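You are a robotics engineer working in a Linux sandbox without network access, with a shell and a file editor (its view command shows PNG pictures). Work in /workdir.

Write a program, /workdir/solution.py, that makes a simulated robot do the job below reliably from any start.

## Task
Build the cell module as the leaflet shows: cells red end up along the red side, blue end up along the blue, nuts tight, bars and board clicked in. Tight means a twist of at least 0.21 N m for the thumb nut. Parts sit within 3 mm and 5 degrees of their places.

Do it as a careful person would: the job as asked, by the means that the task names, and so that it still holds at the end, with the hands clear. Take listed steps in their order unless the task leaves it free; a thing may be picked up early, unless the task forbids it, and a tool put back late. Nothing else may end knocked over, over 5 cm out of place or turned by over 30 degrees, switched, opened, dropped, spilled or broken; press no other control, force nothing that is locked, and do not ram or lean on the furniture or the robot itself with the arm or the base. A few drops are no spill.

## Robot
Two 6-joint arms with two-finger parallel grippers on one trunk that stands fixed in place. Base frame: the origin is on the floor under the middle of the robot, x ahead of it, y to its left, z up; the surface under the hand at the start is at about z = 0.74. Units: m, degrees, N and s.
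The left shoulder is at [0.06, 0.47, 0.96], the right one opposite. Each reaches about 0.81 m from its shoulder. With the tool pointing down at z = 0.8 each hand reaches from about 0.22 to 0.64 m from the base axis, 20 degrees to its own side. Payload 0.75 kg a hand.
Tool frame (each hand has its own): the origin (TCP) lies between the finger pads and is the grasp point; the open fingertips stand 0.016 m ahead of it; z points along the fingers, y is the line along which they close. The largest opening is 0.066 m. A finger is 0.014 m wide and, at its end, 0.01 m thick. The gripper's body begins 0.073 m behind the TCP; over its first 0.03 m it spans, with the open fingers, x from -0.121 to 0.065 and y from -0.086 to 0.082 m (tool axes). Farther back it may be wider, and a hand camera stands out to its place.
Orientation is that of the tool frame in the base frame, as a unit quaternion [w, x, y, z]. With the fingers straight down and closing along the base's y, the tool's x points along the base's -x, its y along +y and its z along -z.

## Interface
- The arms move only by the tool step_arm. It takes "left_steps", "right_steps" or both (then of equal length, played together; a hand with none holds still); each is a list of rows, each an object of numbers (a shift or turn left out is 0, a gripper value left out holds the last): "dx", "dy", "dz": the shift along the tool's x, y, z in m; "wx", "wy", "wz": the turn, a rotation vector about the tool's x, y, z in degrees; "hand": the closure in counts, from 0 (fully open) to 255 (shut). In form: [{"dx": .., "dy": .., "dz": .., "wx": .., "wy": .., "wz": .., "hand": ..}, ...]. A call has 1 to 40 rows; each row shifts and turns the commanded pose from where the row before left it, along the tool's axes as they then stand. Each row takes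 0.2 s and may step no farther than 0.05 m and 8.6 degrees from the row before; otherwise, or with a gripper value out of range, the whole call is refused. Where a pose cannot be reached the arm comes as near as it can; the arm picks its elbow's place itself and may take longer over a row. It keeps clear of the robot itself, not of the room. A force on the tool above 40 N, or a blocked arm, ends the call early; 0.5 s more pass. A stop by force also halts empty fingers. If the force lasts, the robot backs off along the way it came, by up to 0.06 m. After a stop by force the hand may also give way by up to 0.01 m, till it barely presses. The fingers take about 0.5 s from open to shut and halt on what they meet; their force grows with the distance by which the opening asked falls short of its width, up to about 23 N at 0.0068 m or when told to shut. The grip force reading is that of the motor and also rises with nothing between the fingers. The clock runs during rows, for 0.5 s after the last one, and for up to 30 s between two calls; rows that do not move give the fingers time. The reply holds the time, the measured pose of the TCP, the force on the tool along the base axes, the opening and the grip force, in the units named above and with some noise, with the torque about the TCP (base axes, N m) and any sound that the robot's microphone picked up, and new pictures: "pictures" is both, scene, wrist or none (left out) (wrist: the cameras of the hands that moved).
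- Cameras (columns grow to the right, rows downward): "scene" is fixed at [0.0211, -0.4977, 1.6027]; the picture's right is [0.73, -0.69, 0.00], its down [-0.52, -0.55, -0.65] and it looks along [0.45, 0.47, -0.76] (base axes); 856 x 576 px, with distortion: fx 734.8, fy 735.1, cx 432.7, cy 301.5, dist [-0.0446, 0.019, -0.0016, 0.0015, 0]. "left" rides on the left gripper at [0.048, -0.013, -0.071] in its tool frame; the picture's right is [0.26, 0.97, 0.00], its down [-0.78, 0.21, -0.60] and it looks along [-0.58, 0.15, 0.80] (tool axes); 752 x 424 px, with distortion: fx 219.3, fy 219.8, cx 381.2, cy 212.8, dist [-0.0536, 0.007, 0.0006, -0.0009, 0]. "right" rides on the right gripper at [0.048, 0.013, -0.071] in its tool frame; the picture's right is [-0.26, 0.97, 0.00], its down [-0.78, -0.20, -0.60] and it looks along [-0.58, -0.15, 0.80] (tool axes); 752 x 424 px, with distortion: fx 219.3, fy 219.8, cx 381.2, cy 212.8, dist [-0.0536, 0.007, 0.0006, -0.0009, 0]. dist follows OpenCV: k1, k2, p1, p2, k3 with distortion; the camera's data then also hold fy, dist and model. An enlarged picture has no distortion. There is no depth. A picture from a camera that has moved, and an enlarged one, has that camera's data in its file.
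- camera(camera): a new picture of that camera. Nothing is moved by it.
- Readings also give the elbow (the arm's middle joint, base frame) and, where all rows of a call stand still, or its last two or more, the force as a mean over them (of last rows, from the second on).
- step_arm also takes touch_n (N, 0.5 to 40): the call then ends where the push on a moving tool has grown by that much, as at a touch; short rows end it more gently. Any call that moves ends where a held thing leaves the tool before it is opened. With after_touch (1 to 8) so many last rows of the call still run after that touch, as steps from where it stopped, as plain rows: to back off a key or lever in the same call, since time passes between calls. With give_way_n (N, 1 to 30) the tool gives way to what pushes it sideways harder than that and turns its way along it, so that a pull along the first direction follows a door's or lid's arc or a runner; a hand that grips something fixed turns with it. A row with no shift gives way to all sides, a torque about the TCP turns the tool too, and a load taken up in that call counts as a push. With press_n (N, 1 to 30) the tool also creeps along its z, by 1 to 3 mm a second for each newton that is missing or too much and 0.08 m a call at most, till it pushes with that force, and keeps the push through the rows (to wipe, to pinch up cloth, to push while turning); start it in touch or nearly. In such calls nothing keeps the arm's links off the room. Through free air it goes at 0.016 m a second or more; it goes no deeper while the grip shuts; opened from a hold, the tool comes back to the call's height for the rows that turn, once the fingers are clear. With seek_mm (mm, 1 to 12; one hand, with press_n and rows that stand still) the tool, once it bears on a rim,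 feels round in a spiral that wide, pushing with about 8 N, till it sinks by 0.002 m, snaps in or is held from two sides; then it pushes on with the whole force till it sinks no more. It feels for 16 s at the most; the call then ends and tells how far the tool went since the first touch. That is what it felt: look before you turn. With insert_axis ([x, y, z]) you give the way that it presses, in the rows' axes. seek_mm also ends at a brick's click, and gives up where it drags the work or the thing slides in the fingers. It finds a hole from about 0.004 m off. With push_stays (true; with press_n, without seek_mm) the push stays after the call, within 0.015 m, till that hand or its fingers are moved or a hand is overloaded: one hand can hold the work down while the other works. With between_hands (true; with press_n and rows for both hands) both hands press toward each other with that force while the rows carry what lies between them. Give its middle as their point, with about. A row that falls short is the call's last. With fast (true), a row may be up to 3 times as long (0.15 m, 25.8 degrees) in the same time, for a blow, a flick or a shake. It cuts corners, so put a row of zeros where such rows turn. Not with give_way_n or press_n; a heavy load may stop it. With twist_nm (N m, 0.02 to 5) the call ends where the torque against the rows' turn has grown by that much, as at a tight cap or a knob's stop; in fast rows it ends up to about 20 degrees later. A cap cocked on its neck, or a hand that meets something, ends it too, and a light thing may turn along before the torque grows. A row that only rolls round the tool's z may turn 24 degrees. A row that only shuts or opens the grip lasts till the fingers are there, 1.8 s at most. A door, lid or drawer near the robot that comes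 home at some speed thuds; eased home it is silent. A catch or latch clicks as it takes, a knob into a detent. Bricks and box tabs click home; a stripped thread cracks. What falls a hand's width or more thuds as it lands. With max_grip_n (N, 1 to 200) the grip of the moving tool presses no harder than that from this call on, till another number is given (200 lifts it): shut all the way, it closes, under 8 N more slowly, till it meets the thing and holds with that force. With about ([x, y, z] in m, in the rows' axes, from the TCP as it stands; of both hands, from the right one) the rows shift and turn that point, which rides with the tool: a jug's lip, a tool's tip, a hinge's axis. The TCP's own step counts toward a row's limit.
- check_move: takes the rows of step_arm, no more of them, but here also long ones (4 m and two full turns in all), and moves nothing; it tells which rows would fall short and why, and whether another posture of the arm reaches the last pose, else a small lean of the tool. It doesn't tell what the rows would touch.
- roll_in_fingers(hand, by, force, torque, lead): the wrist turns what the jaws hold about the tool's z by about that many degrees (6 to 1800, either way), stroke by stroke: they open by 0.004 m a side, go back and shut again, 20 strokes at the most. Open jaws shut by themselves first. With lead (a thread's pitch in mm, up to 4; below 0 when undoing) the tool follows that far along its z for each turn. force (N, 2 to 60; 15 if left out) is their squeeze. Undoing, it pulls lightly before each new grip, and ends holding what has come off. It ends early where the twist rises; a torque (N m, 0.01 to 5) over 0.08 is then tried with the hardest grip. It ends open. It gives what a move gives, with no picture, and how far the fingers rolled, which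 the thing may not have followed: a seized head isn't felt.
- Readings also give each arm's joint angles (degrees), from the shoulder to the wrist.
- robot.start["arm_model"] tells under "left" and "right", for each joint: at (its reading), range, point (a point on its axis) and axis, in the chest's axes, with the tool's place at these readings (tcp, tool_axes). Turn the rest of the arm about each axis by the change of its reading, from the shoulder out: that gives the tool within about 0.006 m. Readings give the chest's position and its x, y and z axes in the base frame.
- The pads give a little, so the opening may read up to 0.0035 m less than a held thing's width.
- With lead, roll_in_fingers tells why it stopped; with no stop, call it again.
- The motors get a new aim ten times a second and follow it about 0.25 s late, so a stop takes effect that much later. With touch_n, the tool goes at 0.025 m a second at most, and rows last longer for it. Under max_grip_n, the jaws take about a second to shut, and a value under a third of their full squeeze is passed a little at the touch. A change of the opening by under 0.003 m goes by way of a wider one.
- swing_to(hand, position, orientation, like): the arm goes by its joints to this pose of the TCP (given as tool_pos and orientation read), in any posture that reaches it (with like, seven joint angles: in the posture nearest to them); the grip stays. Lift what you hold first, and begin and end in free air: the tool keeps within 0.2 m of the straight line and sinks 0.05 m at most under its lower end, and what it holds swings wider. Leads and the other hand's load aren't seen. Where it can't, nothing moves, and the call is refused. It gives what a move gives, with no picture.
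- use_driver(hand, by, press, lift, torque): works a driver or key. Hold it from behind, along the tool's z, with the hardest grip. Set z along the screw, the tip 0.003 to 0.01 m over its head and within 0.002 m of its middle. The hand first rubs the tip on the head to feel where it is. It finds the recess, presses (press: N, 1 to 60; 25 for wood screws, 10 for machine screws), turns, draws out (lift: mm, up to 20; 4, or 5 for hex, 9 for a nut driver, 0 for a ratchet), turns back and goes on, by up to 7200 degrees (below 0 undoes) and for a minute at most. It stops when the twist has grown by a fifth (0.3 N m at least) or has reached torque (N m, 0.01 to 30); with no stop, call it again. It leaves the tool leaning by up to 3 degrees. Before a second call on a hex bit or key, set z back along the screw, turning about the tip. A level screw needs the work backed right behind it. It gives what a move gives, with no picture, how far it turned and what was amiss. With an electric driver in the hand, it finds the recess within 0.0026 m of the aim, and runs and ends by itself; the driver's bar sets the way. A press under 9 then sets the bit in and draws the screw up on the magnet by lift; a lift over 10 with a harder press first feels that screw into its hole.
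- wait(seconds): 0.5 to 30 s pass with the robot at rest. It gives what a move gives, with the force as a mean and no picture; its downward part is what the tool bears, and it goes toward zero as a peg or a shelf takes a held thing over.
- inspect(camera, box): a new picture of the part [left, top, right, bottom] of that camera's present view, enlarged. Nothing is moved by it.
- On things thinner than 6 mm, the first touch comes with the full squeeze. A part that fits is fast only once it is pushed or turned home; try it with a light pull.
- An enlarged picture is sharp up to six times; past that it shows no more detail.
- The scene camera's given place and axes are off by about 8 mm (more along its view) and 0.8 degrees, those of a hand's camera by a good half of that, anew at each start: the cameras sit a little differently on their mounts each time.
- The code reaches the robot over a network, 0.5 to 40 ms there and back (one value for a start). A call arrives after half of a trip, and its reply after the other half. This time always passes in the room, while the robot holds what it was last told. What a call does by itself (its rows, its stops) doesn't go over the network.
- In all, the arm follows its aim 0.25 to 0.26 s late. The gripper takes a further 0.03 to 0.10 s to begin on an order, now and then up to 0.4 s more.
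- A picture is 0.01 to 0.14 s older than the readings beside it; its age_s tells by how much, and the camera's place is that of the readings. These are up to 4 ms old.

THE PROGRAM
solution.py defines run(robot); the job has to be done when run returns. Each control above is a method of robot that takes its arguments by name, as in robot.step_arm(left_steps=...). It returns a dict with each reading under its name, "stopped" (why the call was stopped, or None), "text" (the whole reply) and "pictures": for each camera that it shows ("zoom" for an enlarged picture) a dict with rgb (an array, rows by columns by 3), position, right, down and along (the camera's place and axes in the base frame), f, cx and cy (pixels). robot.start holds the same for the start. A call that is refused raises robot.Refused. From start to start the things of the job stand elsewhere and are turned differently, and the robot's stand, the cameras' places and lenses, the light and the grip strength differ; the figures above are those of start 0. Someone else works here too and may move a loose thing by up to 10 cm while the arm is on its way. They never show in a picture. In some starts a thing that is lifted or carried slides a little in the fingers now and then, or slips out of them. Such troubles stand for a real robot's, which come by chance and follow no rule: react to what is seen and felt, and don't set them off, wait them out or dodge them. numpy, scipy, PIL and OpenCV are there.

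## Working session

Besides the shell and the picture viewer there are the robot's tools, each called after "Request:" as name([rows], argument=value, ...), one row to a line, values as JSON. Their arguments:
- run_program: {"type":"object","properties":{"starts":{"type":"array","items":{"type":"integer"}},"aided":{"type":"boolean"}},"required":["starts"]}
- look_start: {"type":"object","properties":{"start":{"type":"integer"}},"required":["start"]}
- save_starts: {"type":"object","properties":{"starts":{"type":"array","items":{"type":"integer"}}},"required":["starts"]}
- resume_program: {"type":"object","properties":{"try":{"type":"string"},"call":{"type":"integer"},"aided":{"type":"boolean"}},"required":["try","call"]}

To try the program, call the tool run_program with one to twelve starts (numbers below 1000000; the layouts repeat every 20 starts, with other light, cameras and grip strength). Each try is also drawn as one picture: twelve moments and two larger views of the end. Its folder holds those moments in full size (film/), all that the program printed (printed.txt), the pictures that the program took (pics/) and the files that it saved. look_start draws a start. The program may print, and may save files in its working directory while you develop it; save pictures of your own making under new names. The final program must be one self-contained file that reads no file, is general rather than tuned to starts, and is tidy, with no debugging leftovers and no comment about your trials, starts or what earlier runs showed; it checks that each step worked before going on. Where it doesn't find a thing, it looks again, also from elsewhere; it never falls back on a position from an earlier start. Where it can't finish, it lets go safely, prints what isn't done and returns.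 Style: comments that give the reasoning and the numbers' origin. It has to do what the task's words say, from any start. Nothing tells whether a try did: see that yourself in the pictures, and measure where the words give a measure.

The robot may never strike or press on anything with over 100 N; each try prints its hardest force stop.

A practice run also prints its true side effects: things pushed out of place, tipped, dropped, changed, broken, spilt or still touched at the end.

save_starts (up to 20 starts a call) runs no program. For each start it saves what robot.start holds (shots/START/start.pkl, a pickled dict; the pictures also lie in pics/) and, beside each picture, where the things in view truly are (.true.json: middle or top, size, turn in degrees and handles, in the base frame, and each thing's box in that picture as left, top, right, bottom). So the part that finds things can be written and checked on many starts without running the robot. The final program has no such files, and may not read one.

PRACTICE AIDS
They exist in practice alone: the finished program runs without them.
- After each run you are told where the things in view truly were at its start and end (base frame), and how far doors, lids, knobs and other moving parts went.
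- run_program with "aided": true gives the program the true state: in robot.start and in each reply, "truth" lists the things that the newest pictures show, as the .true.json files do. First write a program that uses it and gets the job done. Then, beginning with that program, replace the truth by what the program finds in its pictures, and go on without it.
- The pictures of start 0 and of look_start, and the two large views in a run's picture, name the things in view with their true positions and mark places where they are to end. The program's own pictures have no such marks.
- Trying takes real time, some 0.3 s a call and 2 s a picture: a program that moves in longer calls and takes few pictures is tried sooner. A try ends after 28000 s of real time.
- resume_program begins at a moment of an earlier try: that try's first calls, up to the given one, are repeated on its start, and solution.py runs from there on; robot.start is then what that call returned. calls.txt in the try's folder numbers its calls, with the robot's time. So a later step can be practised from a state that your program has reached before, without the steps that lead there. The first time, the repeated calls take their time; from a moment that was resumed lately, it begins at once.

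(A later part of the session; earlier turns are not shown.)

Request:
run_program(starts=[212,213,214,215,216,217,218,219,220,221,222,223])

```text
start 212: the program ran to its end; ended at 1448 s after 988 calls; force stops 0; side effects: none; picture: runs/029_start212/film.png
truly, at the start (base frame, m): black cell holder middle [0.315, -0.108, 0.788], turned -109.0 degrees; round cell middle [0.301, 0.285, 0.775], turned 76.0 degrees; round cell middle [0.405, 0.236, 0.78], turned -101.0 degrees; round cell middle [0.395, 0.187, 0.78], turned -101.0 degrees; round cell middle [0.386, 0.138, 0.78], turned -101.0 degrees; round cell middle [0.468, 0.275, 0.78], turned -101.0 degrees; round cell middle [0.459, 0.226, 0.78], turned -101.0 degrees; round cell middle [0.449, 0.177, 0.78], turned -101.0 degrees; round cell middle [0.436, 0.063, 0.775], turned 136.0 degrees; cooling strip middle [0.565, 0.008, 0.762], turned -22.0 degrees; white top holder middle [0.407, -0.319, 0.756], turned -67.0 degrees; thumb nut middle [0.545, -0.263, 0.749], turned 141.0 degrees; red collector bar middle [0.443, -0.146, 0.755], turned 107.0 degrees; thumb nut middle [0.509, -0.059, 0.749], turned 130.0 degrees; blue collector bar middle [0.618, -0.265, 0.755], turned -60.0 degrees; green monitor board middle [0.55, -0.152, 0.764], turned -105.0 degrees
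truly, at the end (base frame, m): black cell holder middle [0.313, -0.11, 0.788], turned -108.0 degrees; round cell middle [0.348, -0.081, 0.781], turned -34.0 degrees; round cell middle [0.294, -0.091, 0.781], turned -58.0 degrees; round cell middle [0.34, -0.106, 0.781], turned 121.0 degrees; round cell middle [0.286, -0.115, 0.781], turned -129.0 degrees; round cell middle [0.278, -0.139, 0.781], turned -52.0 degrees; round cell middle [0.332, -0.13, 0.781], turned 101.0 degrees; round cell middle [0.324, -0.155, 0.781], turned 123.0 degrees; round cell middle [0.302, -0.066, 0.781], turned 165.0 degrees; cooling strip middle [0.313, -0.11, 0.768], turned 72.0 degrees; white top holder middle [0.313, -0.111, 0.824], turned -108.0 degrees; thumb nut middle [0.335, -0.044, 0.831], turned -92.0 degrees; red collector bar middle [0.287, -0.102, 0.837], turned 72.0 degrees; thumb nut middle [0.291, -0.177, 0.83], turned 30.0 degrees; blue collector bar middle [0.339, -0.12, 0.837], turned -108.0 degrees; green monitor board middle [0.313, -0.111, 0.848], turned -108.0 degrees
left []

start 213: the program ran to its end; ended at 1560 s after 1021 calls; force stops 0; side effects: none; picture: runs/029_start213/film.png
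truly, at the start (base frame, m): black cell holder middle [0.388, 0.059, 0.788], turned -154.0 degrees; round cell middle [0.408, 0.387, 0.775], turned -14.0 degrees; round cell middle [0.402, 0.275, 0.78], turned -90.0 degrees; round cell middle [0.402, 0.225, 0.78], turned -90.0 degrees; round cell middle [0.402, 0.175, 0.78], turned -90.0 degrees; round cell middle [0.585, 0.328, 0.775], turned -92.0 degrees; round cell middle [0.457, 0.275, 0.78], turned -90.0 degrees; round cell middle [0.457, 0.225, 0.78], turned -90.0 degrees; round cell middle [0.532, 0.048, 0.775], turned -47.0 degrees; cooling strip middle [0.615, 0.062, 0.762], turned 112.0 degrees; white top holder middle [0.389, -0.303, 0.756], turned 81.0 degrees; thumb nut middle [0.467, -0.072, 0.749], turned -54.0 degrees; red collector bar middle [0.489, -0.146, 0.755], turned 153.0 degrees; thumb nut middle [0.636, -0.265, 0.749], turned -84.0 degrees; blue collector bar middle [0.627, -0.143, 0.755], turned -174.0 degrees; green monitor board middle [0.603, -0.043, 0.764], turned -85.0 degrees
truly, at the end (base frame, m): black cell holder middle [0.387, 0.059, 0.788], turned -154.0 degrees; round cell middle [0.389, 0.086, 0.781], turned 12.0 degrees; round cell middle [0.366, 0.075, 0.781], turned -18.0 degrees; round cell middle [0.342, 0.063, 0.781], turned 3.0 degrees; round cell middle [0.433, 0.055, 0.781], turned 140.0 degrees; round cell middle [0.412, 0.097, 0.781], turned -133.0 degrees; round cell middle [0.386, 0.032, 0.781], turned 103.0 degrees; round cell middle [0.41, 0.043, 0.781], turned 79.0 degrees; round cell middle [0.363, 0.021, 0.781], turned -5.0 degrees; cooling strip middle [0.388, 0.059, 0.768], turned -154.0 degrees; white top holder middle [0.388, 0.058, 0.824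], turned -154.0 degrees; thumb nut middle [0.45, 0.09, 0.83], turned -43.0 degrees; red collector bar middle [0.376, 0.083, 0.837], turned -154.0 degrees; thumb nut middle [0.325, 0.028, 0.83], turned -127.0 degrees; blue collector bar middle [0.4, 0.034, 0.836], turned -154.0 degrees; green monitor board middle [0.388, 0.058, 0.848], turned 26.0 degrees
left []

start 214: the program ran to its end; ended at 1392 s after 925 calls; force stops 0; side effects: none; picture: runs/029_start214/film.png
truly, at the start (base frame, m): black cell holder middle [0.378, -0.071, 0.788], turned -45.0 degrees; round cell middle [0.308, 0.355, 0.775], turned 142.0 degrees; round cell middle [0.349, 0.183, 0.78], turned -91.0 degrees; round cell middle [0.347, 0.133, 0.78], turned -91.0 degrees; round cell middle [0.346, 0.084, 0.78], turned -91.0 degrees; round cell middle [0.405, 0.232, 0.78], turned -91.0 degrees; round cell middle [0.404, 0.182, 0.78], turned -91.0 degrees; round cell middle [0.402, 0.132, 0.78], turned -91.0 degrees; round cell middle [0.51, 0.003, 0.775], turned -11.0 degrees; cooling strip middle [0.557, 0.065, 0.762], turned -85.0 degrees; white top holder middle [0.338, -0.402, 0.756], turned -98.0 degrees; thumb nut middle [0.55, -0.074, 0.749], turned 34.0 degrees; red collector bar middle [0.459, -0.275, 0.755], turned 96.0 degrees; thumb nut middle [0.512, -0.232, 0.749], turned 106.0 degrees; blue collector bar middle [0.469, -0.402, 0.755], turned -119.0 degrees; green monitor board middle [0.639, -0.082, 0.764], turned -101.0 degrees
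truly, at the end (base frame, m): black cell holder middle [0.379, -0.075, 0.788], turned -45.0 degrees; round cell middle [0.388, -0.049, 0.781], turned -35.0 degrees; round cell middle [0.369, -0.03, 0.781], turned 55.0 degrees; round cell middle [0.353, -0.082, 0.781], turned -74.0 degrees; round cell middle [0.372, -0.101, 0.781], turned -13.0 degrees; round cell middle [0.406, -0.067, 0.781], turned 161.0 degrees; round cell middle [0.424, -0.086, 0.781], turned 7.0 degrees; round cell middle [0.335, -0.065, 0.781], turned 47.0 degrees; round cell middle [0.39, -0.119, 0.781], turned -101.0 degrees; cooling strip middle [0.379, -0.075, 0.768], turned -45.0 degrees; white top holder middle [0.38, -0.075, 0.824], turned -45.0 degrees; thumb nut middle [0.429, -0.124, 0.83], turned -40.0 degrees; red collector bar middle [0.36, -0.094, 0.836], turned 135.0 degrees; thumb nut middle [0.33, -0.025, 0.83], turned 133.0 degrees; blue collector bar middle [0.399, -0.055, 0.837], turned -45.0 degrees; green monitor board middle [0.38, -0.075, 0.848], turned 135.0 degrees
left []

start 215: the program ran to its end; ended at 1296 s after 859 calls; force stops 0; side effects: none; picture: runs/029_start215/film.png
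truly, at the start (base frame, m): black cell holder middle [0.326, -0.052, 0.788], turned -121.0 degrees; round cell middle [0.451, 0.302, 0.775], turned 166.0 degrees; round cell middle [0.324, 0.222, 0.78], turned -100.0 degrees; round cell middle [0.316, 0.172, 0.78], turned -100.0 degrees; round cell middle [0.308, 0.123, 0.78], turned -100.0 degrees; round cell middle [0.387, 0.262, 0.78], turned -100.0 degrees; round cell middle [0.379, 0.212, 0.78], turned -100.0 degrees; round cell middle [0.37, 0.163, 0.78], turned -100.0 degrees; round cell middle [0.447, -0.107, 0.775], turned 161.0 degrees; cooling strip middle [0.614, 0.156, 0.762], turned 13.0 degrees; white top holder middle [0.363, -0.314, 0.756], turned 141.0 degrees; thumb nut middle [0.461, -0.046, 0.749], turned 30.0 degrees; red collector bar middle [0.542, -0.372, 0.755], turned 31.0 degrees; thumb nut middle [0.486, -0.196, 0.749], turned 64.0 degrees; blue collector bar middle [0.58, -0.286, 0.755], turned 30.0 degrees; green monitor board middle [0.597, -0.102, 0.764], turned -61.0 degrees
truly, at the end (base frame, m): black cell holder middle [0.325, -0.055, 0.788], turned -121.0 degrees; round cell middle [0.324, -0.01, 0.781], turned 168.0 degrees; round cell middle [0.298, -0.054, 0.781], turned -149.0 degrees; round cell middle [0.353, -0.056, 0.781], turned 117.0 degrees; round cell middle [0.365, -0.034, 0.781], turned 93.0 degrees; round cell middle [0.285, -0.077, 0.781], turned -161.0 degrees; round cell middle [0.326, -0.101, 0.781], turned 102.0 degrees; round cell middle [0.339, -0.078, 0.781], turned 94.0 degrees; round cell middle [0.311, -0.032, 0.781], turned -168.0 degrees; cooling strip middle [0.325, -0.056, 0.768], turned -121.0 degrees; white top holder middle [0.325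, -0.056, 0.824], turned -121.0 degrees; thumb nut middle [0.29, -0.115, 0.83], turned -61.0 degrees; red collector bar middle [0.302, -0.042, 0.837], turned 60.0 degrees; thumb nut middle [0.361, 0.005, 0.831], turned -157.0 degrees; blue collector bar middle [0.349, -0.07, 0.837], turned 60.0 degrees; green monitor board middle [0.325, -0.056, 0.848], turned -120.0 degrees
left []

start 216: the program ran to its end; ended at 1495 s after 1009 calls; force stops 0; side effects: none; picture: runs/029_start216/film.png
truly, at the start (base frame, m): black cell holder middle [0.33, -0.05, 0.788], turned -90.0 degrees; round cell middle [0.322, 0.358, 0.775], turned 41.0 degrees; round cell middle [0.349, 0.277, 0.78], turned -101.0 degrees; round cell middle [0.339, 0.228, 0.78], turned -101.0 degrees; round cell middle [0.308, 0.065, 0.775], turned 119.0 degrees; round cell middle [0.412, 0.316, 0.78], turned -101.0 degrees; round cell middle [0.403, 0.267, 0.78], turned -101.0 degrees; round cell middle [0.393, 0.217, 0.78], turned -101.0 degrees; round cell middle [0.394, 0.088, 0.775], turned 23.0 degrees; cooling strip middle [0.598, 0.128, 0.762], turned 13.0 degrees; white top holder middle [0.364, -0.282, 0.756], turned -108.0 degrees; thumb nut middle [0.463, -0.234, 0.749], turned 50.0 degrees; red collector bar middle [0.435, -0.086, 0.755], turned -82.0 degrees; thumb nut middle [0.516, -0.395, 0.749], turned -45.0 degrees; blue collector bar middle [0.552, -0.268, 0.755], turned -5.0 degrees; green monitor board middle [0.565, -0.006, 0.764], turned -52.0 degrees
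truly, at the end (base frame, m): black cell holder middle [0.331, -0.049, 0.788], turned -89.0 degrees; round cell middle [0.306, -0.011, 0.781], turned 79.0 degrees; round cell middle [0.308, -0.089, 0.781], turned -125.0 degrees; round cell middle [0.307, -0.062, 0.781], turned -145.0 degrees; round cell middle [0.306, -0.036, 0.781], turned 79.0 degrees; round cell middle [0.355, -0.087, 0.781], turned 145.0 degrees; round cell middle [0.355, -0.062, 0.781], turned 112.0 degrees; round cell middle [0.354, -0.009, 0.781], turned 127.0 degrees; round cell middle [0.354, -0.035, 0.781], turned 9.0 degrees; cooling strip middle [0.33, -0.049, 0.768], turned -89.0 degrees; white top holder middle [0.331, -0.049, 0.824], turned -89.0 degrees; thumb nut middle [0.329, 0.021, 0.831], turned 141.0 degrees; red collector bar middle [0.304, -0.05, 0.837], turned 91.0 degrees; thumb nut middle [0.332, -0.119, 0.83], turned -68.0 degrees; blue collector bar middle [0.359, -0.049, 0.837], turned -89.0 degrees; green monitor board middle [0.332, -0.049, 0.848], turned -89.0 degrees
left []

start 217: the program ran to its end; ended at 1412 s after 948 calls; force stops 0; side effects: none; picture: runs/029_start217/film.png
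truly, at the start (base frame, m): black cell holder middle [0.336, -0.119, 0.788], turned -20.0 degrees; round cell middle [0.453, 0.253, 0.775], turned -16.0 degrees; round cell middle [0.284, 0.159, 0.78], turned -92.0 degrees; round cell middle [0.282, 0.109, 0.78], turned -92.0 degrees; round cell middle [0.28, 0.059, 0.78], turned -92.0 degrees; round cell middle [0.341, 0.207, 0.78], turned -92.0 degrees; round cell middle [0.339, 0.157, 0.78], turned -92.0 degrees; round cell middle [0.337, 0.107, 0.78], turned -92.0 degrees; round cell middle [0.401, 0.085, 0.775], turned 62.0 degrees; cooling strip middle [0.534, -0.067, 0.762], turned -149.0 degrees; white top holder middle [0.371, -0.386, 0.756], turned 83.0 degrees; thumb nut middle [0.469, -0.194, 0.749], turned -153.0 degrees; red collector bar middle [0.367, -0.245, 0.755], turned -14.0 degrees; thumb nut middle [0.495, -0.269, 0.749], turned -121.0 degrees; blue collector bar middle [0.55, -0.302, 0.755], turned 86.0 degrees; green monitor board middle [0.55, -0.178, 0.764], turned -90.0 degrees
truly, at the end (base frame, m): black cell holder middle [0.336, -0.12, 0.788], turned -20.0 degrees; round cell middle [0.308, -0.085, 0.781], turned 17.0 degrees; round cell middle [0.332, -0.093, 0.781], turned 22.0 degrees; round cell middle [0.316, -0.138, 0.781], turned -9.0 degrees; round cell middle [0.292, -0.129, 0.781], turned -104.0 degrees; round cell middle [0.382, -0.11, 0.781], turned 33.0 degrees; round cell middle [0.357, -0.102, 0.781], turned 16.0 degrees; round cell middle [0.341, -0.147, 0.781], turned 1.0 degrees; round cell middle [0.365, -0.156, 0.781], turned 0.0 degrees; cooling strip middle [0.337, -0.12, 0.768], turned 160.0 degrees; white top holder middle [0.337, -0.12, 0.824],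 turned -20.0 degrees; thumb nut middle [0.402, -0.144, 0.83], turned 180.0 degrees; red collector bar middle [0.328, -0.146, 0.837], turned -20.0 degrees; thumb nut middle [0.27, -0.097, 0.831], turned 43.0 degrees; blue collector bar middle [0.346, -0.094, 0.837], turned 160.0 degrees; green monitor board middle [0.337, -0.12, 0.848], turned -19.0 degrees
left []

start 218: the program ran to its end; ended at 1746 s after 1093 calls; force stops 0; side effects: none; picture: runs/029_start218/film.png
truly, at the start (base frame, m): black cell holder middle [0.375, -0.141, 0.788], turned -175.0 degrees; round cell middle [0.338, 0.156, 0.775], turned -43.0 degrees; round cell middle [0.505, 0.186, 0.78], turned -89.0 degrees; round cell middle [0.505, 0.136, 0.78], turned -89.0 degrees; round cell middle [0.506, 0.086, 0.78], turned -89.0 degrees; round cell middle [0.559, 0.237, 0.78], turned -89.0 degrees; round cell middle [0.56, 0.187, 0.78], turned -89.0 degrees; round cell middle [0.56, 0.137, 0.78], turned -89.0 degrees; round cell middle [0.419, 0.004, 0.775], turned 51.0 degrees; cooling strip middle [0.58, -0.023, 0.762], turned 173.0 degrees; white top holder middle [0.379, -0.347, 0.756], turned 132.0 degrees; thumb nut middle [0.551, -0.269, 0.749], turned -151.0 degrees; red collector bar middle [0.412, -0.227, 0.755], turned 178.0 degrees; thumb nut middle [0.639, -0.305, 0.749], turned -14.0 degrees; blue collector bar middle [0.534, -0.374, 0.755], turned -168.0 degrees; green monitor board middle [0.583, -0.195, 0.764], turned -83.0 degrees
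truly, at the end (base frame, m): black cell holder middle [0.375, -0.142, 0.788], turned -176.0 degrees; round cell middle [0.416, -0.163, 0.781], turned 95.0 degrees; round cell middle [0.386, -0.117, 0.781], turned -136.0 degrees; round cell middle [0.334, -0.121, 0.781], turned -142.0 degrees; round cell middle [0.364, -0.167, 0.781], turned 71.0 degrees; round cell middle [0.361, -0.12, 0.781], turned -132.0 degrees; round cell middle [0.39, -0.165, 0.781], turned 48.0 degrees; round cell middle [0.338, -0.169, 0.781], turned -130.0 degrees; round cell middle [0.412, -0.116, 0.781], turned -17.0 degrees; cooling strip middle [0.375, -0.142, 0.768], turned -176.0 degrees; white top holder middle [0.375, -0.143, 0.824], turned -176.0 degrees; thumb nut middle [0.445, -0.137, 0.831], turned 51.0 degrees; red collector bar middle [0.373, -0.116, 0.837], turned -176.0 degrees; thumb nut middle [0.305, -0.148, 0.83], turned -168.0 degrees; blue collector bar middle [0.377, -0.171, 0.837], turned -176.0 degrees; green monitor board middle [0.375, -0.143, 0.848], turned 5.0 degrees
left []

start 219: the program ran to its end; ended at 1391 s after 956 calls; force stops 0; side effects: none; picture: runs/029_start219/film.png
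truly, at the start (base frame, m): black cell holder middle [0.363, -0.09, 0.788], turned 89.0 degrees; round cell middle [0.279, 0.355, 0.775], turned 147.0 degrees; round cell middle [0.385, 0.255, 0.78], turned -92.0 degrees; round cell middle [0.383, 0.205, 0.78], turned -92.0 degrees; round cell middle [0.381, 0.155, 0.78], turned -92.0 degrees; round cell middle [0.442, 0.303, 0.78], turned -92.0 degrees; round cell middle [0.44, 0.253, 0.78], turned -92.0 degrees; round cell middle [0.438, 0.203, 0.78], turned -92.0 degrees; round cell middle [0.506, 0.106, 0.775], turned 62.0 degrees; cooling strip middle [0.283, 0.152, 0.762], turned 72.0 degrees; white top holder middle [0.337, -0.316, 0.756], turned -66.0 degrees; thumb nut middle [0.483, -0.099, 0.749], turned -15.0 degrees; red collector bar middle [0.47, -0.261, 0.755], turned -30.0 degrees; thumb nut middle [0.463, -0.157, 0.749], turned 163.0 degrees; blue collector bar middle [0.585, -0.221, 0.755], turned -174.0 degrees; green monitor board middle [0.581, -0.014, 0.764], turned -121.0 degrees
truly, at the end (base frame, m): black cell holder middle [0.362, -0.09, 0.788], turned 89.0 degrees; round cell middle [0.338, -0.102, 0.781], turned -89.0 degrees; round cell middle [0.337, -0.128, 0.781], turned 51.0 degrees; round cell middle [0.385, -0.129, 0.781], turned 36.0 degrees; round cell middle [0.386, -0.077, 0.781], turned -118.0 degrees; round cell middle [0.339, -0.051, 0.781], turned 164.0 degrees; round cell middle [0.338, -0.076, 0.781], turned 115.0 degrees; round cell middle [0.387, -0.051, 0.781], turned -64.0 degrees; round cell middle [0.386, -0.103, 0.781], turned 40.0 degrees; cooling strip middle [0.362, -0.09, 0.768], turned -91.0 degrees; white top holder middle [0.362, -0.089, 0.824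], turned 89.0 degrees; thumb nut middle [0.361, -0.16, 0.831], turned -117.0 degrees; red collector bar middle [0.389, -0.09, 0.837], turned -91.0 degrees; thumb nut middle [0.363, -0.02, 0.83], turned 65.0 degrees; blue collector bar middle [0.334, -0.089, 0.837], turned 89.0 degrees; green monitor board middle [0.362, -0.089, 0.848], turned -91.0 degrees
left []

start 220: the program ran to its end; ended at 1423 s after 956 calls; force stops 1, the hardest at 40 N; side effects: none; picture: runs/029_start220/film.png
truly, at the start (base frame, m): black cell holder middle [0.356, -0.038, 0.788], turned 84.0 degrees; round cell middle [0.339, 0.288, 0.775], turned 59.0 degrees; round cell middle [0.457, 0.302, 0.78], turned -76.0 degrees; round cell middle [0.469, 0.253, 0.78], turned -76.0 degrees; round cell middle [0.324, 0.088, 0.775], turned -92.0 degrees; round cell middle [0.498, 0.364, 0.78], turned -76.0 degrees; round cell middle [0.51, 0.315, 0.78], turned -76.0 degrees; round cell middle [0.522, 0.267, 0.78], turned -76.0 degrees; round cell middle [0.513, -0.029, 0.775], turned 141.0 degrees; cooling strip middle [0.527, 0.107, 0.762], turned 43.0 degrees; white top holder middle [0.372, -0.243, 0.756], turned -62.0 degrees; thumb nut middle [0.463, -0.114, 0.749], turned 174.0 degrees; red collector bar middle [0.49, -0.405, 0.755], turned 101.0 degrees; thumb nut middle [0.536, -0.279, 0.749], turned -122.0 degrees; blue collector bar middle [0.593, -0.28, 0.755], turned -79.0 degrees; green monitor board middle [0.502, -0.183, 0.764], turned -88.0 degrees
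truly, at the end (base frame, m): black cell holder middle [0.356, -0.036, 0.788], turned 83.0 degrees; round cell middle [0.336, 0.005, 0.781], turned 85.0 degrees; round cell middle [0.384, -0.001, 0.781], turned -135.0 degrees; round cell middle [0.375, -0.078, 0.781], turned -18.0 degrees; round cell middle [0.328, -0.072, 0.781], turned 139.0 degrees; round cell middle [0.331, -0.047, 0.781], turned 130.0 degrees; round cell middle [0.334, -0.021, 0.781], turned -133.0 degrees; cooling strip middle [0.356, -0.037, 0.768], turned -96.0 degrees; white top holder middle [0.355, -0.037, 0.824], turned 83.0 degrees; thumb nut middle [0.364, 0.033, 0.83], turned -156.0 degrees; red collector bar middle [0.383, -0.04, 0.837], turned 84.0 degrees; thumb nut middle [0.348, -0.106, 0.831], turned 171.0 degrees; blue collector bar middle [0.328, -0.033, 0.837], turned -96.0 degrees; green monitor board middle [0.356, -0.036, 0.848], turned -96.0 degrees; cell rack middle [0.489, 0.284, 0.751], turned -76.0 degrees; card stand middle [0.502, -0.182, 0.748], turned -89.0 degrees
left []

start 221: the program ran to its end; ended at 1569 s after 1126 calls; force stops 1, the hardest at 40 N; side effects: none; picture: runs/029_start221/film.png
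truly, at the start (base frame, m): black cell holder middle [0.326, 0.051, 0.788], turned -87.0 degrees; round cell middle [0.339, 0.448, 0.775], turned -99.0 degrees; round cell middle [0.352, 0.325, 0.78], turned -90.0 degrees; round cell middle [0.352, 0.275, 0.78], turned -90.0 degrees; round cell middle [0.274, 0.189, 0.775], turned 176.0 degrees; round cell middle [0.538, 0.272, 0.775], turned 90.0 degrees; round cell middle [0.407, 0.325, 0.78], turned -90.0 degrees; round cell middle [0.407, 0.275, 0.78], turned -90.0 degrees; round cell middle [0.41, 0.059, 0.775], turned -147.0 degrees; cooling strip middle [0.561, -0.17, 0.762], turned 160.0 degrees; white top holder middle [0.335, -0.263, 0.756], turned -121.0 degrees; thumb nut middle [0.438, 0.129, 0.749], turned -89.0 degrees; red collector bar middle [0.442, -0.198, 0.755], turned -95.0 degrees; thumb nut middle [0.413, -0.035, 0.749], turned -135.0 degrees; blue collector bar middle [0.53, -0.265, 0.755], turned 83.0 degrees; green monitor board middle [0.495, -0.031, 0.764], turned -96.0 degrees
truly, at the end (base frame, m): black cell holder middle [0.33, 0.041, 0.788], turned -83.0 degrees; round cell middle [0.305, 0.05, 0.781], turned -180.0 degrees; round cell middle [0.308, 0.025, 0.781], turned -116.0 degrees; round cell middle [0.312, -0.001, 0.781], turned -141.0 degrees; round cell middle [0.353, 0.057, 0.781], turned -148.0 degrees; round cell middle [0.302, 0.076, 0.781], turned 131.0 degrees; round cell middle [0.359, 0.005, 0.781], turned 141.0 degrees; round cell middle [0.356, 0.031, 0.781], turned 111.0 degrees; round cell middle [0.349, 0.082, 0.781], turned 166.0 degrees; cooling strip middle [0.33, 0.041, 0.768], turned -83.0 degrees; white top holder middle [0.331, 0.041, 0.824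], turned -83.0 degrees; thumb nut middle [0.322, 0.11, 0.831], turned -106.0 degrees; red collector bar middle [0.304, 0.037, 0.837], turned -83.0 degrees; thumb nut middle [0.339, -0.029, 0.83], turned 91.0 degrees; blue collector bar middle [0.358, 0.044, 0.836], turned 97.0 degrees; green monitor board middle [0.331, 0.041, 0.848], turned -84.0 degrees
left []

start 222: the program ran to its end; ended at 2247 s after 1379 calls; force stops 0; side effects: none; picture: runs/029_start222/film.png
truly, at the start (base frame, m): black cell holder middle [0.436, -0.086, 0.788], turned -93.0 degrees; round cell middle [0.378, 0.261, 0.775], turned 169.0 degrees; round cell middle [0.452, 0.225, 0.78], turned -90.0 degrees; round cell middle [0.452, 0.175, 0.78], turned -90.0 degrees; round cell middle [0.501, 0.042, 0.775], turned -5.0 degrees; round cell middle [0.652, 0.225, 0.775], turned -53.0 degrees; round cell middle [0.507, 0.225, 0.78], turned -90.0 degrees; round cell middle [0.507, 0.175, 0.78], turned -90.0 degrees; round cell middle [0.694, -0.071, 0.775], turned 160.0 degrees; cooling strip middle [0.607, 0.145, 0.762], turned -148.0 degrees; white top holder middle [0.431, -0.324, 0.756], turned -90.0 degrees; thumb nut middle [0.609, -0.034, 0.749], turned 128.0 degrees; red collector bar middle [0.522, -0.184, 0.755], turned 90.0 degrees; thumb nut middle [0.615, -0.236, 0.749], turned -76.0 degrees; blue collector bar middle [0.55, -0.418, 0.755], turned 57.0 degrees; green monitor board middle [0.569, -0.16, 0.764], turned -82.0 degrees
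truly, at the end (base frame, m): black cell holder middle [0.423, -0.092, 0.788], turned -87.0 degrees; round cell middle [0.445, -0.052, 0.781], turned -104.0 degrees; round cell middle [0.447, -0.078, 0.781], turned 141.0 degrees; round cell middle [0.402, -0.132, 0.781], turned -41.0 degrees; round cell middle [0.448, -0.104, 0.781], turned 49.0 degrees; round cell middle [0.399, -0.081, 0.781], turned -66.0 degrees; round cell middle [0.397, -0.055, 0.781], turned -84.0 degrees; round cell middle [0.4, -0.106, 0.781], turned -85.0 degrees; cooling strip middle [0.423, -0.093, 0.768], turned 93.0 degrees; white top holder middle [0.424, -0.092, 0.824], turned -87.0 degrees; thumb nut middle [0.427, -0.162, 0.83], turned 160.0 degrees; red collector bar middle [0.396, -0.094, 0.837], turned 93.0 degrees; thumb nut middle [0.419, -0.022, 0.831], turned 47.0 degrees; blue collector bar middle [0.451, -0.091, 0.837], turned 93.0 degrees; green monitor board middle [0.424, -0.092, 0.848], turned -87.0 degrees; cell rack middle [0.48, 0.2, 0.751], turned -90.0 degrees
left []

start 223: the program ran to its end; ended at 1621 s after 1100 calls; force stops 0; side effects: none; picture: runs/029_start223/film.png
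truly, at the start (base frame, m): black cell holder middle [0.382, -0.172, 0.788], turned -141.0 degrees; round cell middle [0.349, 0.307, 0.775], turned 35.0 degrees; round cell middle [0.375, 0.141, 0.78], turned -109.0 degrees; round cell middle [0.358, 0.094, 0.78], turned -109.0 degrees; round cell middle [0.342, 0.047, 0.78], turned -109.0 degrees; round cell middle [0.424, 0.301, 0.775], turned 104.0 degrees; round cell middle [0.427, 0.123, 0.78], turned -109.0 degrees; round cell middle [0.41, 0.076, 0.78], turned -109.0 degrees; round cell middle [0.596, -0.093, 0.775], turned -16.0 degrees; cooling strip middle [0.55, 0.079, 0.762], turned 3.0 degrees; white top holder middle [0.412, -0.462, 0.756], turned -72.0 degrees; thumb nut middle [0.538, -0.15, 0.749], turned -2.0 degrees; red collector bar middle [0.597, -0.423, 0.755], turned 72.0 degrees; thumb nut middle [0.648, -0.324, 0.749], turned -153.0 degrees; blue collector bar middle [0.441, -0.298, 0.755], turned -177.0 degrees; green monitor board middle [0.611, -0.174, 0.764], turned -53.0 degrees
truly, at the end (base frame, m): black cell holder middle [0.383, -0.172, 0.788], turned -140.0 degrees; round cell middle [0.409, -0.182, 0.781], turned -23.0 degrees; round cell middle [0.338, -0.179, 0.781], turned -133.0 degrees; round cell middle [0.378, -0.146, 0.781], turned -98.0 degrees; round cell middle [0.397, -0.129, 0.781], turned 145.0 degrees; round cell middle [0.429, -0.165, 0.781], turned -6.0 degrees; round cell middle [0.389, -0.199, 0.781], turned 118.0 degrees; round cell middle [0.358, -0.163, 0.781], turned -116.0 degrees; round cell middle [0.369, -0.216, 0.781], turned 104.0 degrees; cooling strip middle [0.383, -0.172, 0.768], turned 41.0 degrees; white top holder middle [0.384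, -0.173, 0.824], turned -140.0 degrees; thumb nut middle [0.33, -0.218, 0.83], turned -90.0 degrees; red collector bar middle [0.366, -0.152, 0.837], turned -140.0 degrees; thumb nut middle [0.437, -0.127, 0.831], turned 43.0 degrees; blue collector bar middle [0.402, -0.194, 0.836], turned -140.0 degrees; green monitor board middle [0.384, -0.173, 0.848], turned 40.0 degrees
left []
```

```bash
cd /workdir && dev/S 029 170 16; ls runs/029_start212 | grep -v -E "^(s|o|ck)[0-9]" ; cat runs/029_start212/printed.txt | tail -5
```

```text
== 029_start212
END [] 3 cpu 164
== 029_start213
477 t=781 TROUBLE the nut was no longer where it had been seen
END [] 3 cpu 170
== 029_start214
END [] 3 cpu 155
== 029_start215
END [] 3 cpu 148
== 029_start216
END [] 3 cpu 161
== 029_start217
97 t=189 TROUBLE the cell slipped out of the right hand
112 t=222 searched []
END [] 3 cpu 165
== 029_start218
65 t=147 TROUBLE the right arm was stopped: stopped in row 9 (right hand): the held thing left the tool; the commanded pose is now the measured one
80 t=178 searched []
161 t=326 TROUBLE the cell slipped out of the right hand
175 t=357 searched []
END [] 3 cpu 185
== 029_start219
END [] 3 cpu 155
== 029_start220
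206 t=326 TROUBLE the left arm was stopped: stopped in row 8 (left hand): the held thing left the tool; the commanded pose is now the measured one
219 t=342 searched []
END [] 3 cpu 163
== 029_start221
996 t=1388 TROUBLE the nut wasn't between the fingers
  !#1113 heard: pop / stops so far: 1, the hardest at 40 N
END [] 3 cpu 155
== 029_start222
37 t=96 TROUBLE the strip slipped out of the left hand
50 t=114 searched []
527 t=877 TROUBLE the cell slipped out of the right hand
542 t=897 searched []
554 t=920 TROUBLE the right arm was stopped: stopped in row 8 (right hand): the held thing left the tool; the commanded pose is now the measured one
569 t=942 searched []
590 t=983 searched []
611 t=1026 searched []
632 t=1070 searched []
653 t=1114 searched []
673 t=1158 searched []
693 t=1202 searched []
723 t=1273 searched []
742 t=1330 searched []
763 t=1373 searched []
893 t=1576 drawn 0.0071 (-24.0 -5.1 0.0)
== 029_start223
131 t=225 TROUBLE the cell slipped out of the right hand
145 t=256 searched []
589 t=933 TROUBLE the nut was no longer where it had been seen
592 t=938 searched []
  !#1085 heard: pop
END [] 3 cpu 180
calls.txt
film
film.png
log.txt
pics
printed.txt
solution.py
spy.txt
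left []
```

View /workdir/runs/029_start220/film.png

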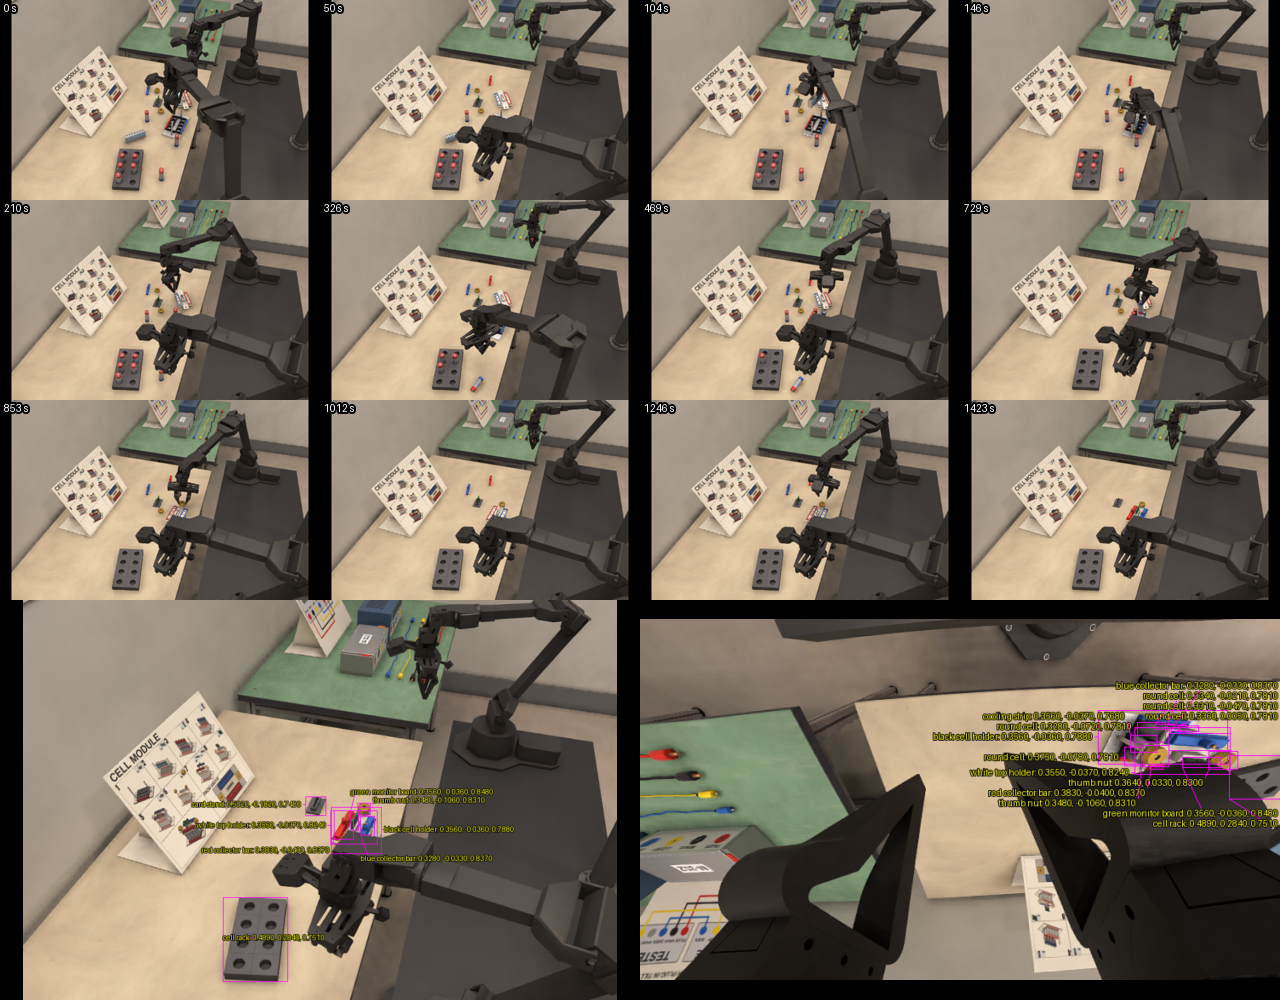

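```bash
cd /workdir && dev/W 029 222 515 800 210
```

```text
   look#517 12 cell=0.68/0.69/0.5 cell=0.69/1.01/0.7 
517 t=860 left [0.8 -1.1 0.2|-0.4 -0.6 0.0] verdict 3 0
517 t=860 fetch cell right 52 cost 19.45 (691.9 -69.5 775.2)
   look#523 2 leaflet=0.67/0.69/0.7 
526 t=875 took cell [0.3 0.3 0.9|-0.0 0.1 -0.1] 0.0201
527 t=877 TROUBLE the cell slipped out of the right hand
  !#528 stopped in row 1 (right hand): the held thing left the tool; the commanded pose is now the measured one
   ranked#531 cell x1 1.90R(692.4 -69.1 775.0)t0 y-0 1.10R(762.0 -106.0 775.0)t180 y0
   ranked#542 cell x3 1.88R(693.3 -68.8 774.9)t0 y0 1.88R(693.2 -68.8 775.0)t0 y-0 1.88R(693.3 -68.8 774.9)t0 y0 1.88R(693.3 -68.8 774.9)t0 y0
542 t=897 recognised cell 1.884
542 t=897 searched []
542 t=897 fetch cell right 52 cost 23.58 (693.3 -68.8 774.9)
   look#545 1 leaflet=0.63/0.82/0.3 
   look#547 1 leaflet=0.52/0.83/0.5 +cell=0.92/0.93/0.8 
551 t=915 took cell [0.9 0.2 -0.7|0.0 0.0 0.0] 0.0196
   look#553 2 leaflet=0.56/0.81/0.5 cell=0.82/0.88/0.7 
553 t=917 deliver right 52 inf inf
  !#554 stopped in row 8 (right hand): the held thing left the tool; the commanded pose is now the measured one
554 t=920 TROUBLE the right arm was stopped: stopped in row 8 (right hand): the held thing left the tool; the commanded pose is now the measured one
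   ranked#558 cell x1 1.75R(659.5 -63.2 750.5)t90 y-101 1.57S(659.3 -63.4 749.4)t89 y-100
   look#569 6 leaflet=0.63/0.85/0.9 
   ranked#569 cell x3 1.82R(659.7 -62.6 750.3)t90 y-101 1.82R(659.7 -62.6 750.3)t90 y-101 1.82R(659.7 -62.5 750.2)t90 y-101 1.82R(659.7 -62.5 750.2)t90 y-101
569 t=942 recognised cell 1.822
569 t=942 searched []
569 t=942 clear cell inf (659.7 -62.6 750.3)
569 t=942 shove cell right -0.6947 (659.7 -62.6 750.3) (632.6 -24.7 774.4) (28.0 -48.5 0.0)
   look#572 1 leaflet=0.59/0.70/0.6 +cell=0.99/0.93/0.5 
   ranked#579 cell x1 1.81R(666.9 -87.1 750.5)t90 y-107 1.10R(766.0 -106.0 775.0)t180 y0
   ranked#590 cell x3 1.81R(667.1 -86.3 750.2)t90 y-108 1.81R(667.1 -86.3 750.2)t90 y-108 1.81R(667.2 -86.3 750.1)t90 y-108 1.81R(667.2 -86.2 750.1)t90 y-108
590 t=983 recognised cell 1.81
590 t=983 searched []
590 t=983 clear cell inf (667.1 -86.3 750.2)
590 t=983 shove cell right -0.6157 (667.1 -86.3 750.2) (656.6 -49.8 773.7) (16.7 -94.5 0.0)
   look#593 1 leaflet=0.63/0.82/0.4 
   look#600 5 board=0.53/0.90/1.0 
   ranked#600 cell x1 1.84R(666.1 -91.1 750.5)t90 y-107 1.14R(719.0 -104.7 750.5)t90 y80
   ranked#611 cell x3 1.82R(666.4 -90.6 750.2)t90 y-108 1.81R(666.5 -90.5 750.1)t90 y-108 1.81R(666.5 -90.5 750.1)t90 y-108 1.81R(666.5 -90.5 750.1)t90 y-108
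611 t=1026 recognised cell 1.815
611 t=1026 searched []
611 t=1026 clear cell inf (666.4 -90.6 750.2)
611 t=1026 shove cell right -0.6947 (666.4 -90.6 750.2) (655.8 -53.0 774.4) (16.7 -94.5 0.0)
   look#614 2 leaflet=0.67/0.46/0.5 +cell=1.00/0.96/0.4 
   look#621 5 board=0.53/0.96/1.0 
   ranked#621 cell x1 1.83R(665.9 -91.2 750.5)t90 y-107 1.13R(719.0 -103.8 750.5)t90 y83
   ranked#632 cell x3 1.80R(666.6 -90.4 750.1)t90 y-108 1.80R(666.6 -90.4 750.1)t90 y-108 1.80R(666.6 -90.4 750.1)t90 y-108 1.80R(666.6 -90.4 750.1)t90 y-108
632 t=1070 recognised cell 1.805
632 t=1070 searched []
632 t=1070 clear cell inf (666.6 -90.4 750.1)
632 t=1070 shove cell right -0.6947 (666.6 -90.4 750.1) (656.0 -52.8 774.4) (16.7 -94.5 0.0)
   look#635 2 leaflet=0.66/0.46/0.5 +cell=1.00/0.96/0.5 
   look#642 5 board=0.58/0.94/1.0 
   ranked#642 cell x1 1.83R(666.2 -91.2 750.5)t90 y-107 1.13R(718.7 -107.0 750.5)t90 y76
   ranked#653 cell x3 1.83R(666.6 -90.6 750.1)t90 y-108 1.83R(666.7 -90.5 750.1)t90 y-108 1.83R(666.7 -90.5 750.1)t90 y-108 1.83R(666.7 -90.5 750.1)t90 y-108
653 t=1114 recognised cell 1.829
653 t=1114 searched []
653 t=1114 clear cell inf (666.6 -90.6 750.1)
653 t=1114 shove cell right -0.6947 (666.6 -90.6 750.1) (656.0 -53.0 774.4) (16.7 -94.5 0.0)
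   look#656 2 leaflet=0.66/0.47/0.5 +cell=1.00/0.96/0.4 
   ranked#663 cell x1 1.70R(672.8 -147.0 750.5)t90 y-109 1.44S(673.5 -146.1 748.1)t89 y-110
   ranked#673 cell x3 1.83R(674.0 -145.7 750.0)t90 y-110 1.83R(673.9 -145.8 750.0)t90 y-110 1.82R(674.1 -145.6 749.9)t90 y-110 1.82R(674.1 -145.7 749.9)t90 y-110
673 t=1158 recognised cell 1.828
673 t=1158 searched []
673 t=1158 clear cell inf (674.0 -145.7 750.0)
673 t=1158 shove cell right -0.766 (674.0 -145.7 750.0) (686.7 -119.8 774.8) (-38.0 -65.8 0.0)
   look#676 2 leaflet=0.62/0.75/0.9 +cell=0.93/0.94/0.5 
   ranked#683 cell x1 1.72R(661.4 -177.7 750.5)t90 y-110 1.46S(659.7 -177.6 751.7)t87 y-109
   look#686 9 cell=0.50/1.00/0.2 
   ranked#693 cell x3 1.84R(662.0 -176.8 750.1)t90 y-110 1.83R(662.0 -176.8 750.0)t90 y-110 1.83R(661.9 -176.9 750.1)t90 y-110 0.70R(609.1 -158.7 750.4)t90 y70
693 t=1202 recognised cell 1.836
693 t=1202 searched []
693 t=1202 clear cell inf (662.0 -176.8 750.1)
693 t=1202 shove cell right -0.848 (662.0 -176.8 750.1) (675.7 -150.3 775.2) (-28.0 -48.5 0.0)
   look#696 2 leaflet=0.57/0.74/0.9 +cell=0.92/0.97/0.5 
   ranked#703 cell x1 1.89S(491.6 -181.8 759.9)t91 y90 1.71R(644.4 -208.2 750.5)t90 y-118
   look#706 14 cell=0.70/0.91/0.8 cell=1.00/0.49/1.0 cell=0.61/0.97/0.8 cell=0.64/0.65/0.8 
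   ranked#712 cell x3 1.13S(546.8 -159.2 756.3)t96 y-89 1.08R(546.1 -183.8 750.3)t90 y-85 1.03S(546.8 -180.7 749.6)t90 y-88 0.85R(495.5 -138.1 750.4)t90 y50
   look#714 7 nut=0.52/0.51/1.0 
   ranked#714 cell x1 1.75R(644.6 -207.1 750.4)t90 y-118 1.50S(644.3 -205.8 745.9)t88 y-118
   look#717 9 cell=0.69/0.88/0.4 cell=0.53/0.59/0.6 
   ranked#723 cell x3 1.76R(645.0 -207.4 750.0)t90 y-118 1.76R(645.1 -207.4 750.0)t90 y-118 1.75R(645.1 -207.4 750.0)t90 y-118 1.50S(645.8 -207.2 746.1)t90 y-118
723 t=1273 recognised cell 1.758
723 t=1273 searched []
723 t=1273 clear cell inf (645.0 -207.4 750.0)
723 t=1273 shove cell right -0.9613 (645.0 -207.4 750.0) (652.4 -252.5 759.3) (-9.7 55.1 0.0)
   look#726 3 +cell=0.79/0.94/1.0 
   ranked#733 cell x1 1.69R(652.7 -179.6 750.5)t90 y-113 1.41S(645.2 -182.0 763.0)t83 y-111
   look#736 8 cell=0.61/0.75/0.4 cell=0.60/0.74/0.6 
   look#739 4 board=0.60/0.98/0.7 
   ranked#742 cell x3 1.80R(653.7 -178.0 750.0)t90 y-111 1.79R(653.5 -178.5 750.0)t90 y-113 1.79R(653.6 -178.5 749.9)t90 y-113 1.79R(653.6 -178.5 749.9)t90 y-113
742 t=1330 recognised cell 1.804
742 t=1330 searched []
742 t=1330 clear cell inf (653.7 -178.0 750.0)
742 t=1330 shove cell right -0.9135 (653.7 -178.0 750.0) (659.5 -220.8 759.7) (-9.7 55.1 0.0)
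   look#745 2 +cell=0.88/0.95/0.8 
   ranked#752 cell x1 1.75R(648.2 -147.4 750.5)t90 y-80 1.49S(648.7 -147.2 748.4)t89 y-80
   look#755 10 cell=0.62/0.57/0.2 cell=0.43/0.52/0.5 cell=0.64/0.59/0.6 
   ranked#763 cell x3 1.80R(648.2 -146.5 750.3)t90 y-80 1.80R(648.5 -147.2 750.2)t90 y-81 1.80R(648.4 -147.2 750.3)t90 y-81 1.80R(648.4 -147.2 750.3)t90 y-81
763 t=1373 recognised cell 1.803
763 t=1373 searched []
763 t=1373 fetch cell right 74 cost 23.68 (648.2 -146.5 750.3)
   look#766 5 +cell=0.96/0.92/1.0 
   look#768 2 stand=0.21/0.62/0.2 stand=0.11/0.63/0.2 
771 t=1391 took cell [-1.8 1.2 -1.0|0.1 -0.1 0.2] 0.02
   look#773 2 cell=0.93/0.83/0.8 
773 t=1393 deliver right 74 inf inf
   look#777 cell=0.89/0.73/0.8
   look#780 cell=0.96/0.82/0.7
   look#782 cell=0.95/0.78/0.8
785 t=1422 took cell [1.8 -0.8 -0.7|0.0 -0.2 -0.1] 0.0201
788 t=1430 deliver left 0 inf 4.116
   look#791 4 cell=0.95/0.99/0.7 
   bare 1 136
800 t=1450 fetch cell right 0 cost 1.115 (341.4 -0.5 775.0)
```

```bash
cd /workdir && dev/W 029 221 930 1130 190 | awk '{ if ($3 ~ /^-?[0-9]/ && NF==4) printf "%s:%.2f ", $3,$4; else print }' | cut -c1-900
```

```text
37.3:0.02 45.53:0.00 53.08:0.03 61.33:0.03 69.25:0.03 77.04:0.04 85.03:0.01 93.29:0.03 101.3:0.08 109.1:0.05 117.2:0.03 125.4:0.07 133.2:0.03 141.3:0.03 948 t=1339 slack -1.074 (324.9 40.4 740.2) -86.82
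951 t=1344 grip 0.0282 [1.3 -0.6 2.5|0.3 -0.4 -0.0]
-128.8:0.35 -125.4:0.19 -122.1:0.14 -113.3:0.03 -105.6:0.09 -99.09:0.32 -95.34:0.26 -92.13:0.22 -88.37:0.10 -80.08:0.01   !#962 stopped in row 1 (right hand): the held thing left the tool; the commanded pose is now the measured one
-80.04:-0.01 -71.99:0.01 -64.33:0.04 -56.17:0.07 -48.34:0.05 -40.46:0.03 -32.41:0.01 -24.13:0.01 -16.55:0.03 -8.502:0.03 -0.121:0.05 7.726:0.03 15.33:0.08 23.9:0.03 31.7:0.06 39.9:-0.03 47.84:0.01 55.89:0.02 63.86:0.02 71.6:0.07 79.67:0.05 87.99:0.07 96.08:-0.02 104:0.00 111.6:0.07 119.8:0.09 987 t=1377 firm 2 0.00246 -0.0007616
992 t=1382 slack -0.7793 (326.2 38.1 740.2) -85.55
  !#995 stops so far: 1, the hardest at 40 N / stopped in row 1 (right hand): the force on the tool passed its limit at 40 N (the readings are from after the stop); the commanded pose is now
995 t=1387 grip 0.0201 [0.9 3.2 10.2|0.7 -1.1 0.2]
996 t=1388 TROUBLE the nut wasn't between the fingers
1002 t=1397 slack -0.9762 (326.5 38.4 740.2) -85.53
1005 t=1402 grip 0.0287 [0.8 -0.6 -1.5|-0.1 0.2 0.6]
-129.3:0.33 -125.8:0.24 -122:0.09 -113.5:-0.03 -106.8:0.28 -104.2:0.36 -101.2:0.29 -97.49:0.22 -94.52:0.21 -90.98:0.20 -88.12:0.12 -80.07:0.18 -77.35:0.19 1018 t=1412 firm 2 -0.001519 -0.004093
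1023 t=1416 slack -0.9309 (329.9 41.6 740.3) -83.78
1026 t=1421 grip 0.0286 [-0.5 -0.5 -0.5|-0.1 0.3 0.1]
-129.3:0.41 1027 t=1422 firm 1 -0.0005053 -0.0007013
1032 t=1427 done -0.4726 (329.8 42.1 740.3) -83.77
1032 t=1427 fetch red bar right 0 cost 0.6741 (441.3 -198.3 754.9)
1041 t=1442 took red bar [-0.8 0.2 0.8|0.1 0.1 -0.0] 0.0117
   look#1043 1 red bar=0.93/0.98/0.6 
1043 t=1443 deliver right 0 0.5349 inf
   look#1047 5 red bar=0.93/0.98/0.6 
   look#1049 4 red bar=0.69/0.97/0.7 nut=0.67/1.01/0.6 
1050 t=1456 above [1.5 -0.5 12.2|0.2 -0.1 0.1]
  !#1056 heard: snap / stops so far: 1, the hardest at 40 N
1056 t=1460 sunk [0.5 0.8 -0.2|0.2 0.2 -0.1] 1
1060 t=1465 left [0.3 0.2 0.3|-0.5 0.1 -0.0] verdict 3 1
1060 t=1465 fetch blue bar right 8 cost 2.081 (529.5 -265.5 754.9)
1069 t=1479 took blue bar [-1.0 -0.3 0.3|-0.0 0.0 -0.2] 0.0114
   look#1071 1 blue bar=1.00/0.91/0.7 
1071 t=1481 deliver right 8 1.781 inf
   look#1075 6 blue bar=0.97/1.00/0.8 
   look#1077 5 red bar=0.29/0.97/0.9 blue bar=0.77/1.00/0.8 
1078 t=1493 above [-0.4 1.1 12.5|0.1 0.5 -0.2]
  !#1083 heard: snap / stops so far: 1, the hardest at 40 N
1083 t=1497 sunk [0.2 0.8 -1.4|0.2 0.1 0.1] 1
1087 t=1501 left [0.3 0.1 0.1|-0.1 -0.3 0.1] verdict 3 2
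1087 t=1501 fetch board right 16 cost 3.183 (493.9 -30.8 763.8)
   look#1091 6 cell=0.00/0.44/0.3 
   look#1093 4 holder=0.63/0.99/0.2 leaflet=0.68/0.87/0.2 
1097 t=1517 took board [-4.5 -2.9 -3.3|0.2 -0.5 -0.4] 0.0059
   look#1099 3 holder=0.64/0.98/0.2 board=0.75/0.94/0.3 cell=0.30/0.96/0.2 
1099 t=1518 deliver right 16 3.981 inf
   look#1103 5 board=0.75/1.02/0.3 
   look#1105 3 red bar=0.48/0.93/0.9 
1105 t=1528 held part not found
1106 t=1530 above [2.0 0.6 16.4|0.2 -0.1 0.1]
  !#1112 heard: snap / stops so far: 1, the hardest at 40 N
1112 t=1534 sunk [0.3 2.0 0.4|0.1 0.4 -0.4] 1
  !#1113 heard: pop / stops so far: 1, the hardest at 40 N
1116 t=1538 left [-0.3 0.1 0.4|-0.4 0.1 -0.3] verdict 3 2
  !#1123 heard: snap / stops so far: 1, the hardest at 40 N
1124 t=1561 pressed board left 0 0.014 0.00164 3
END [] 3 cpu 155
```

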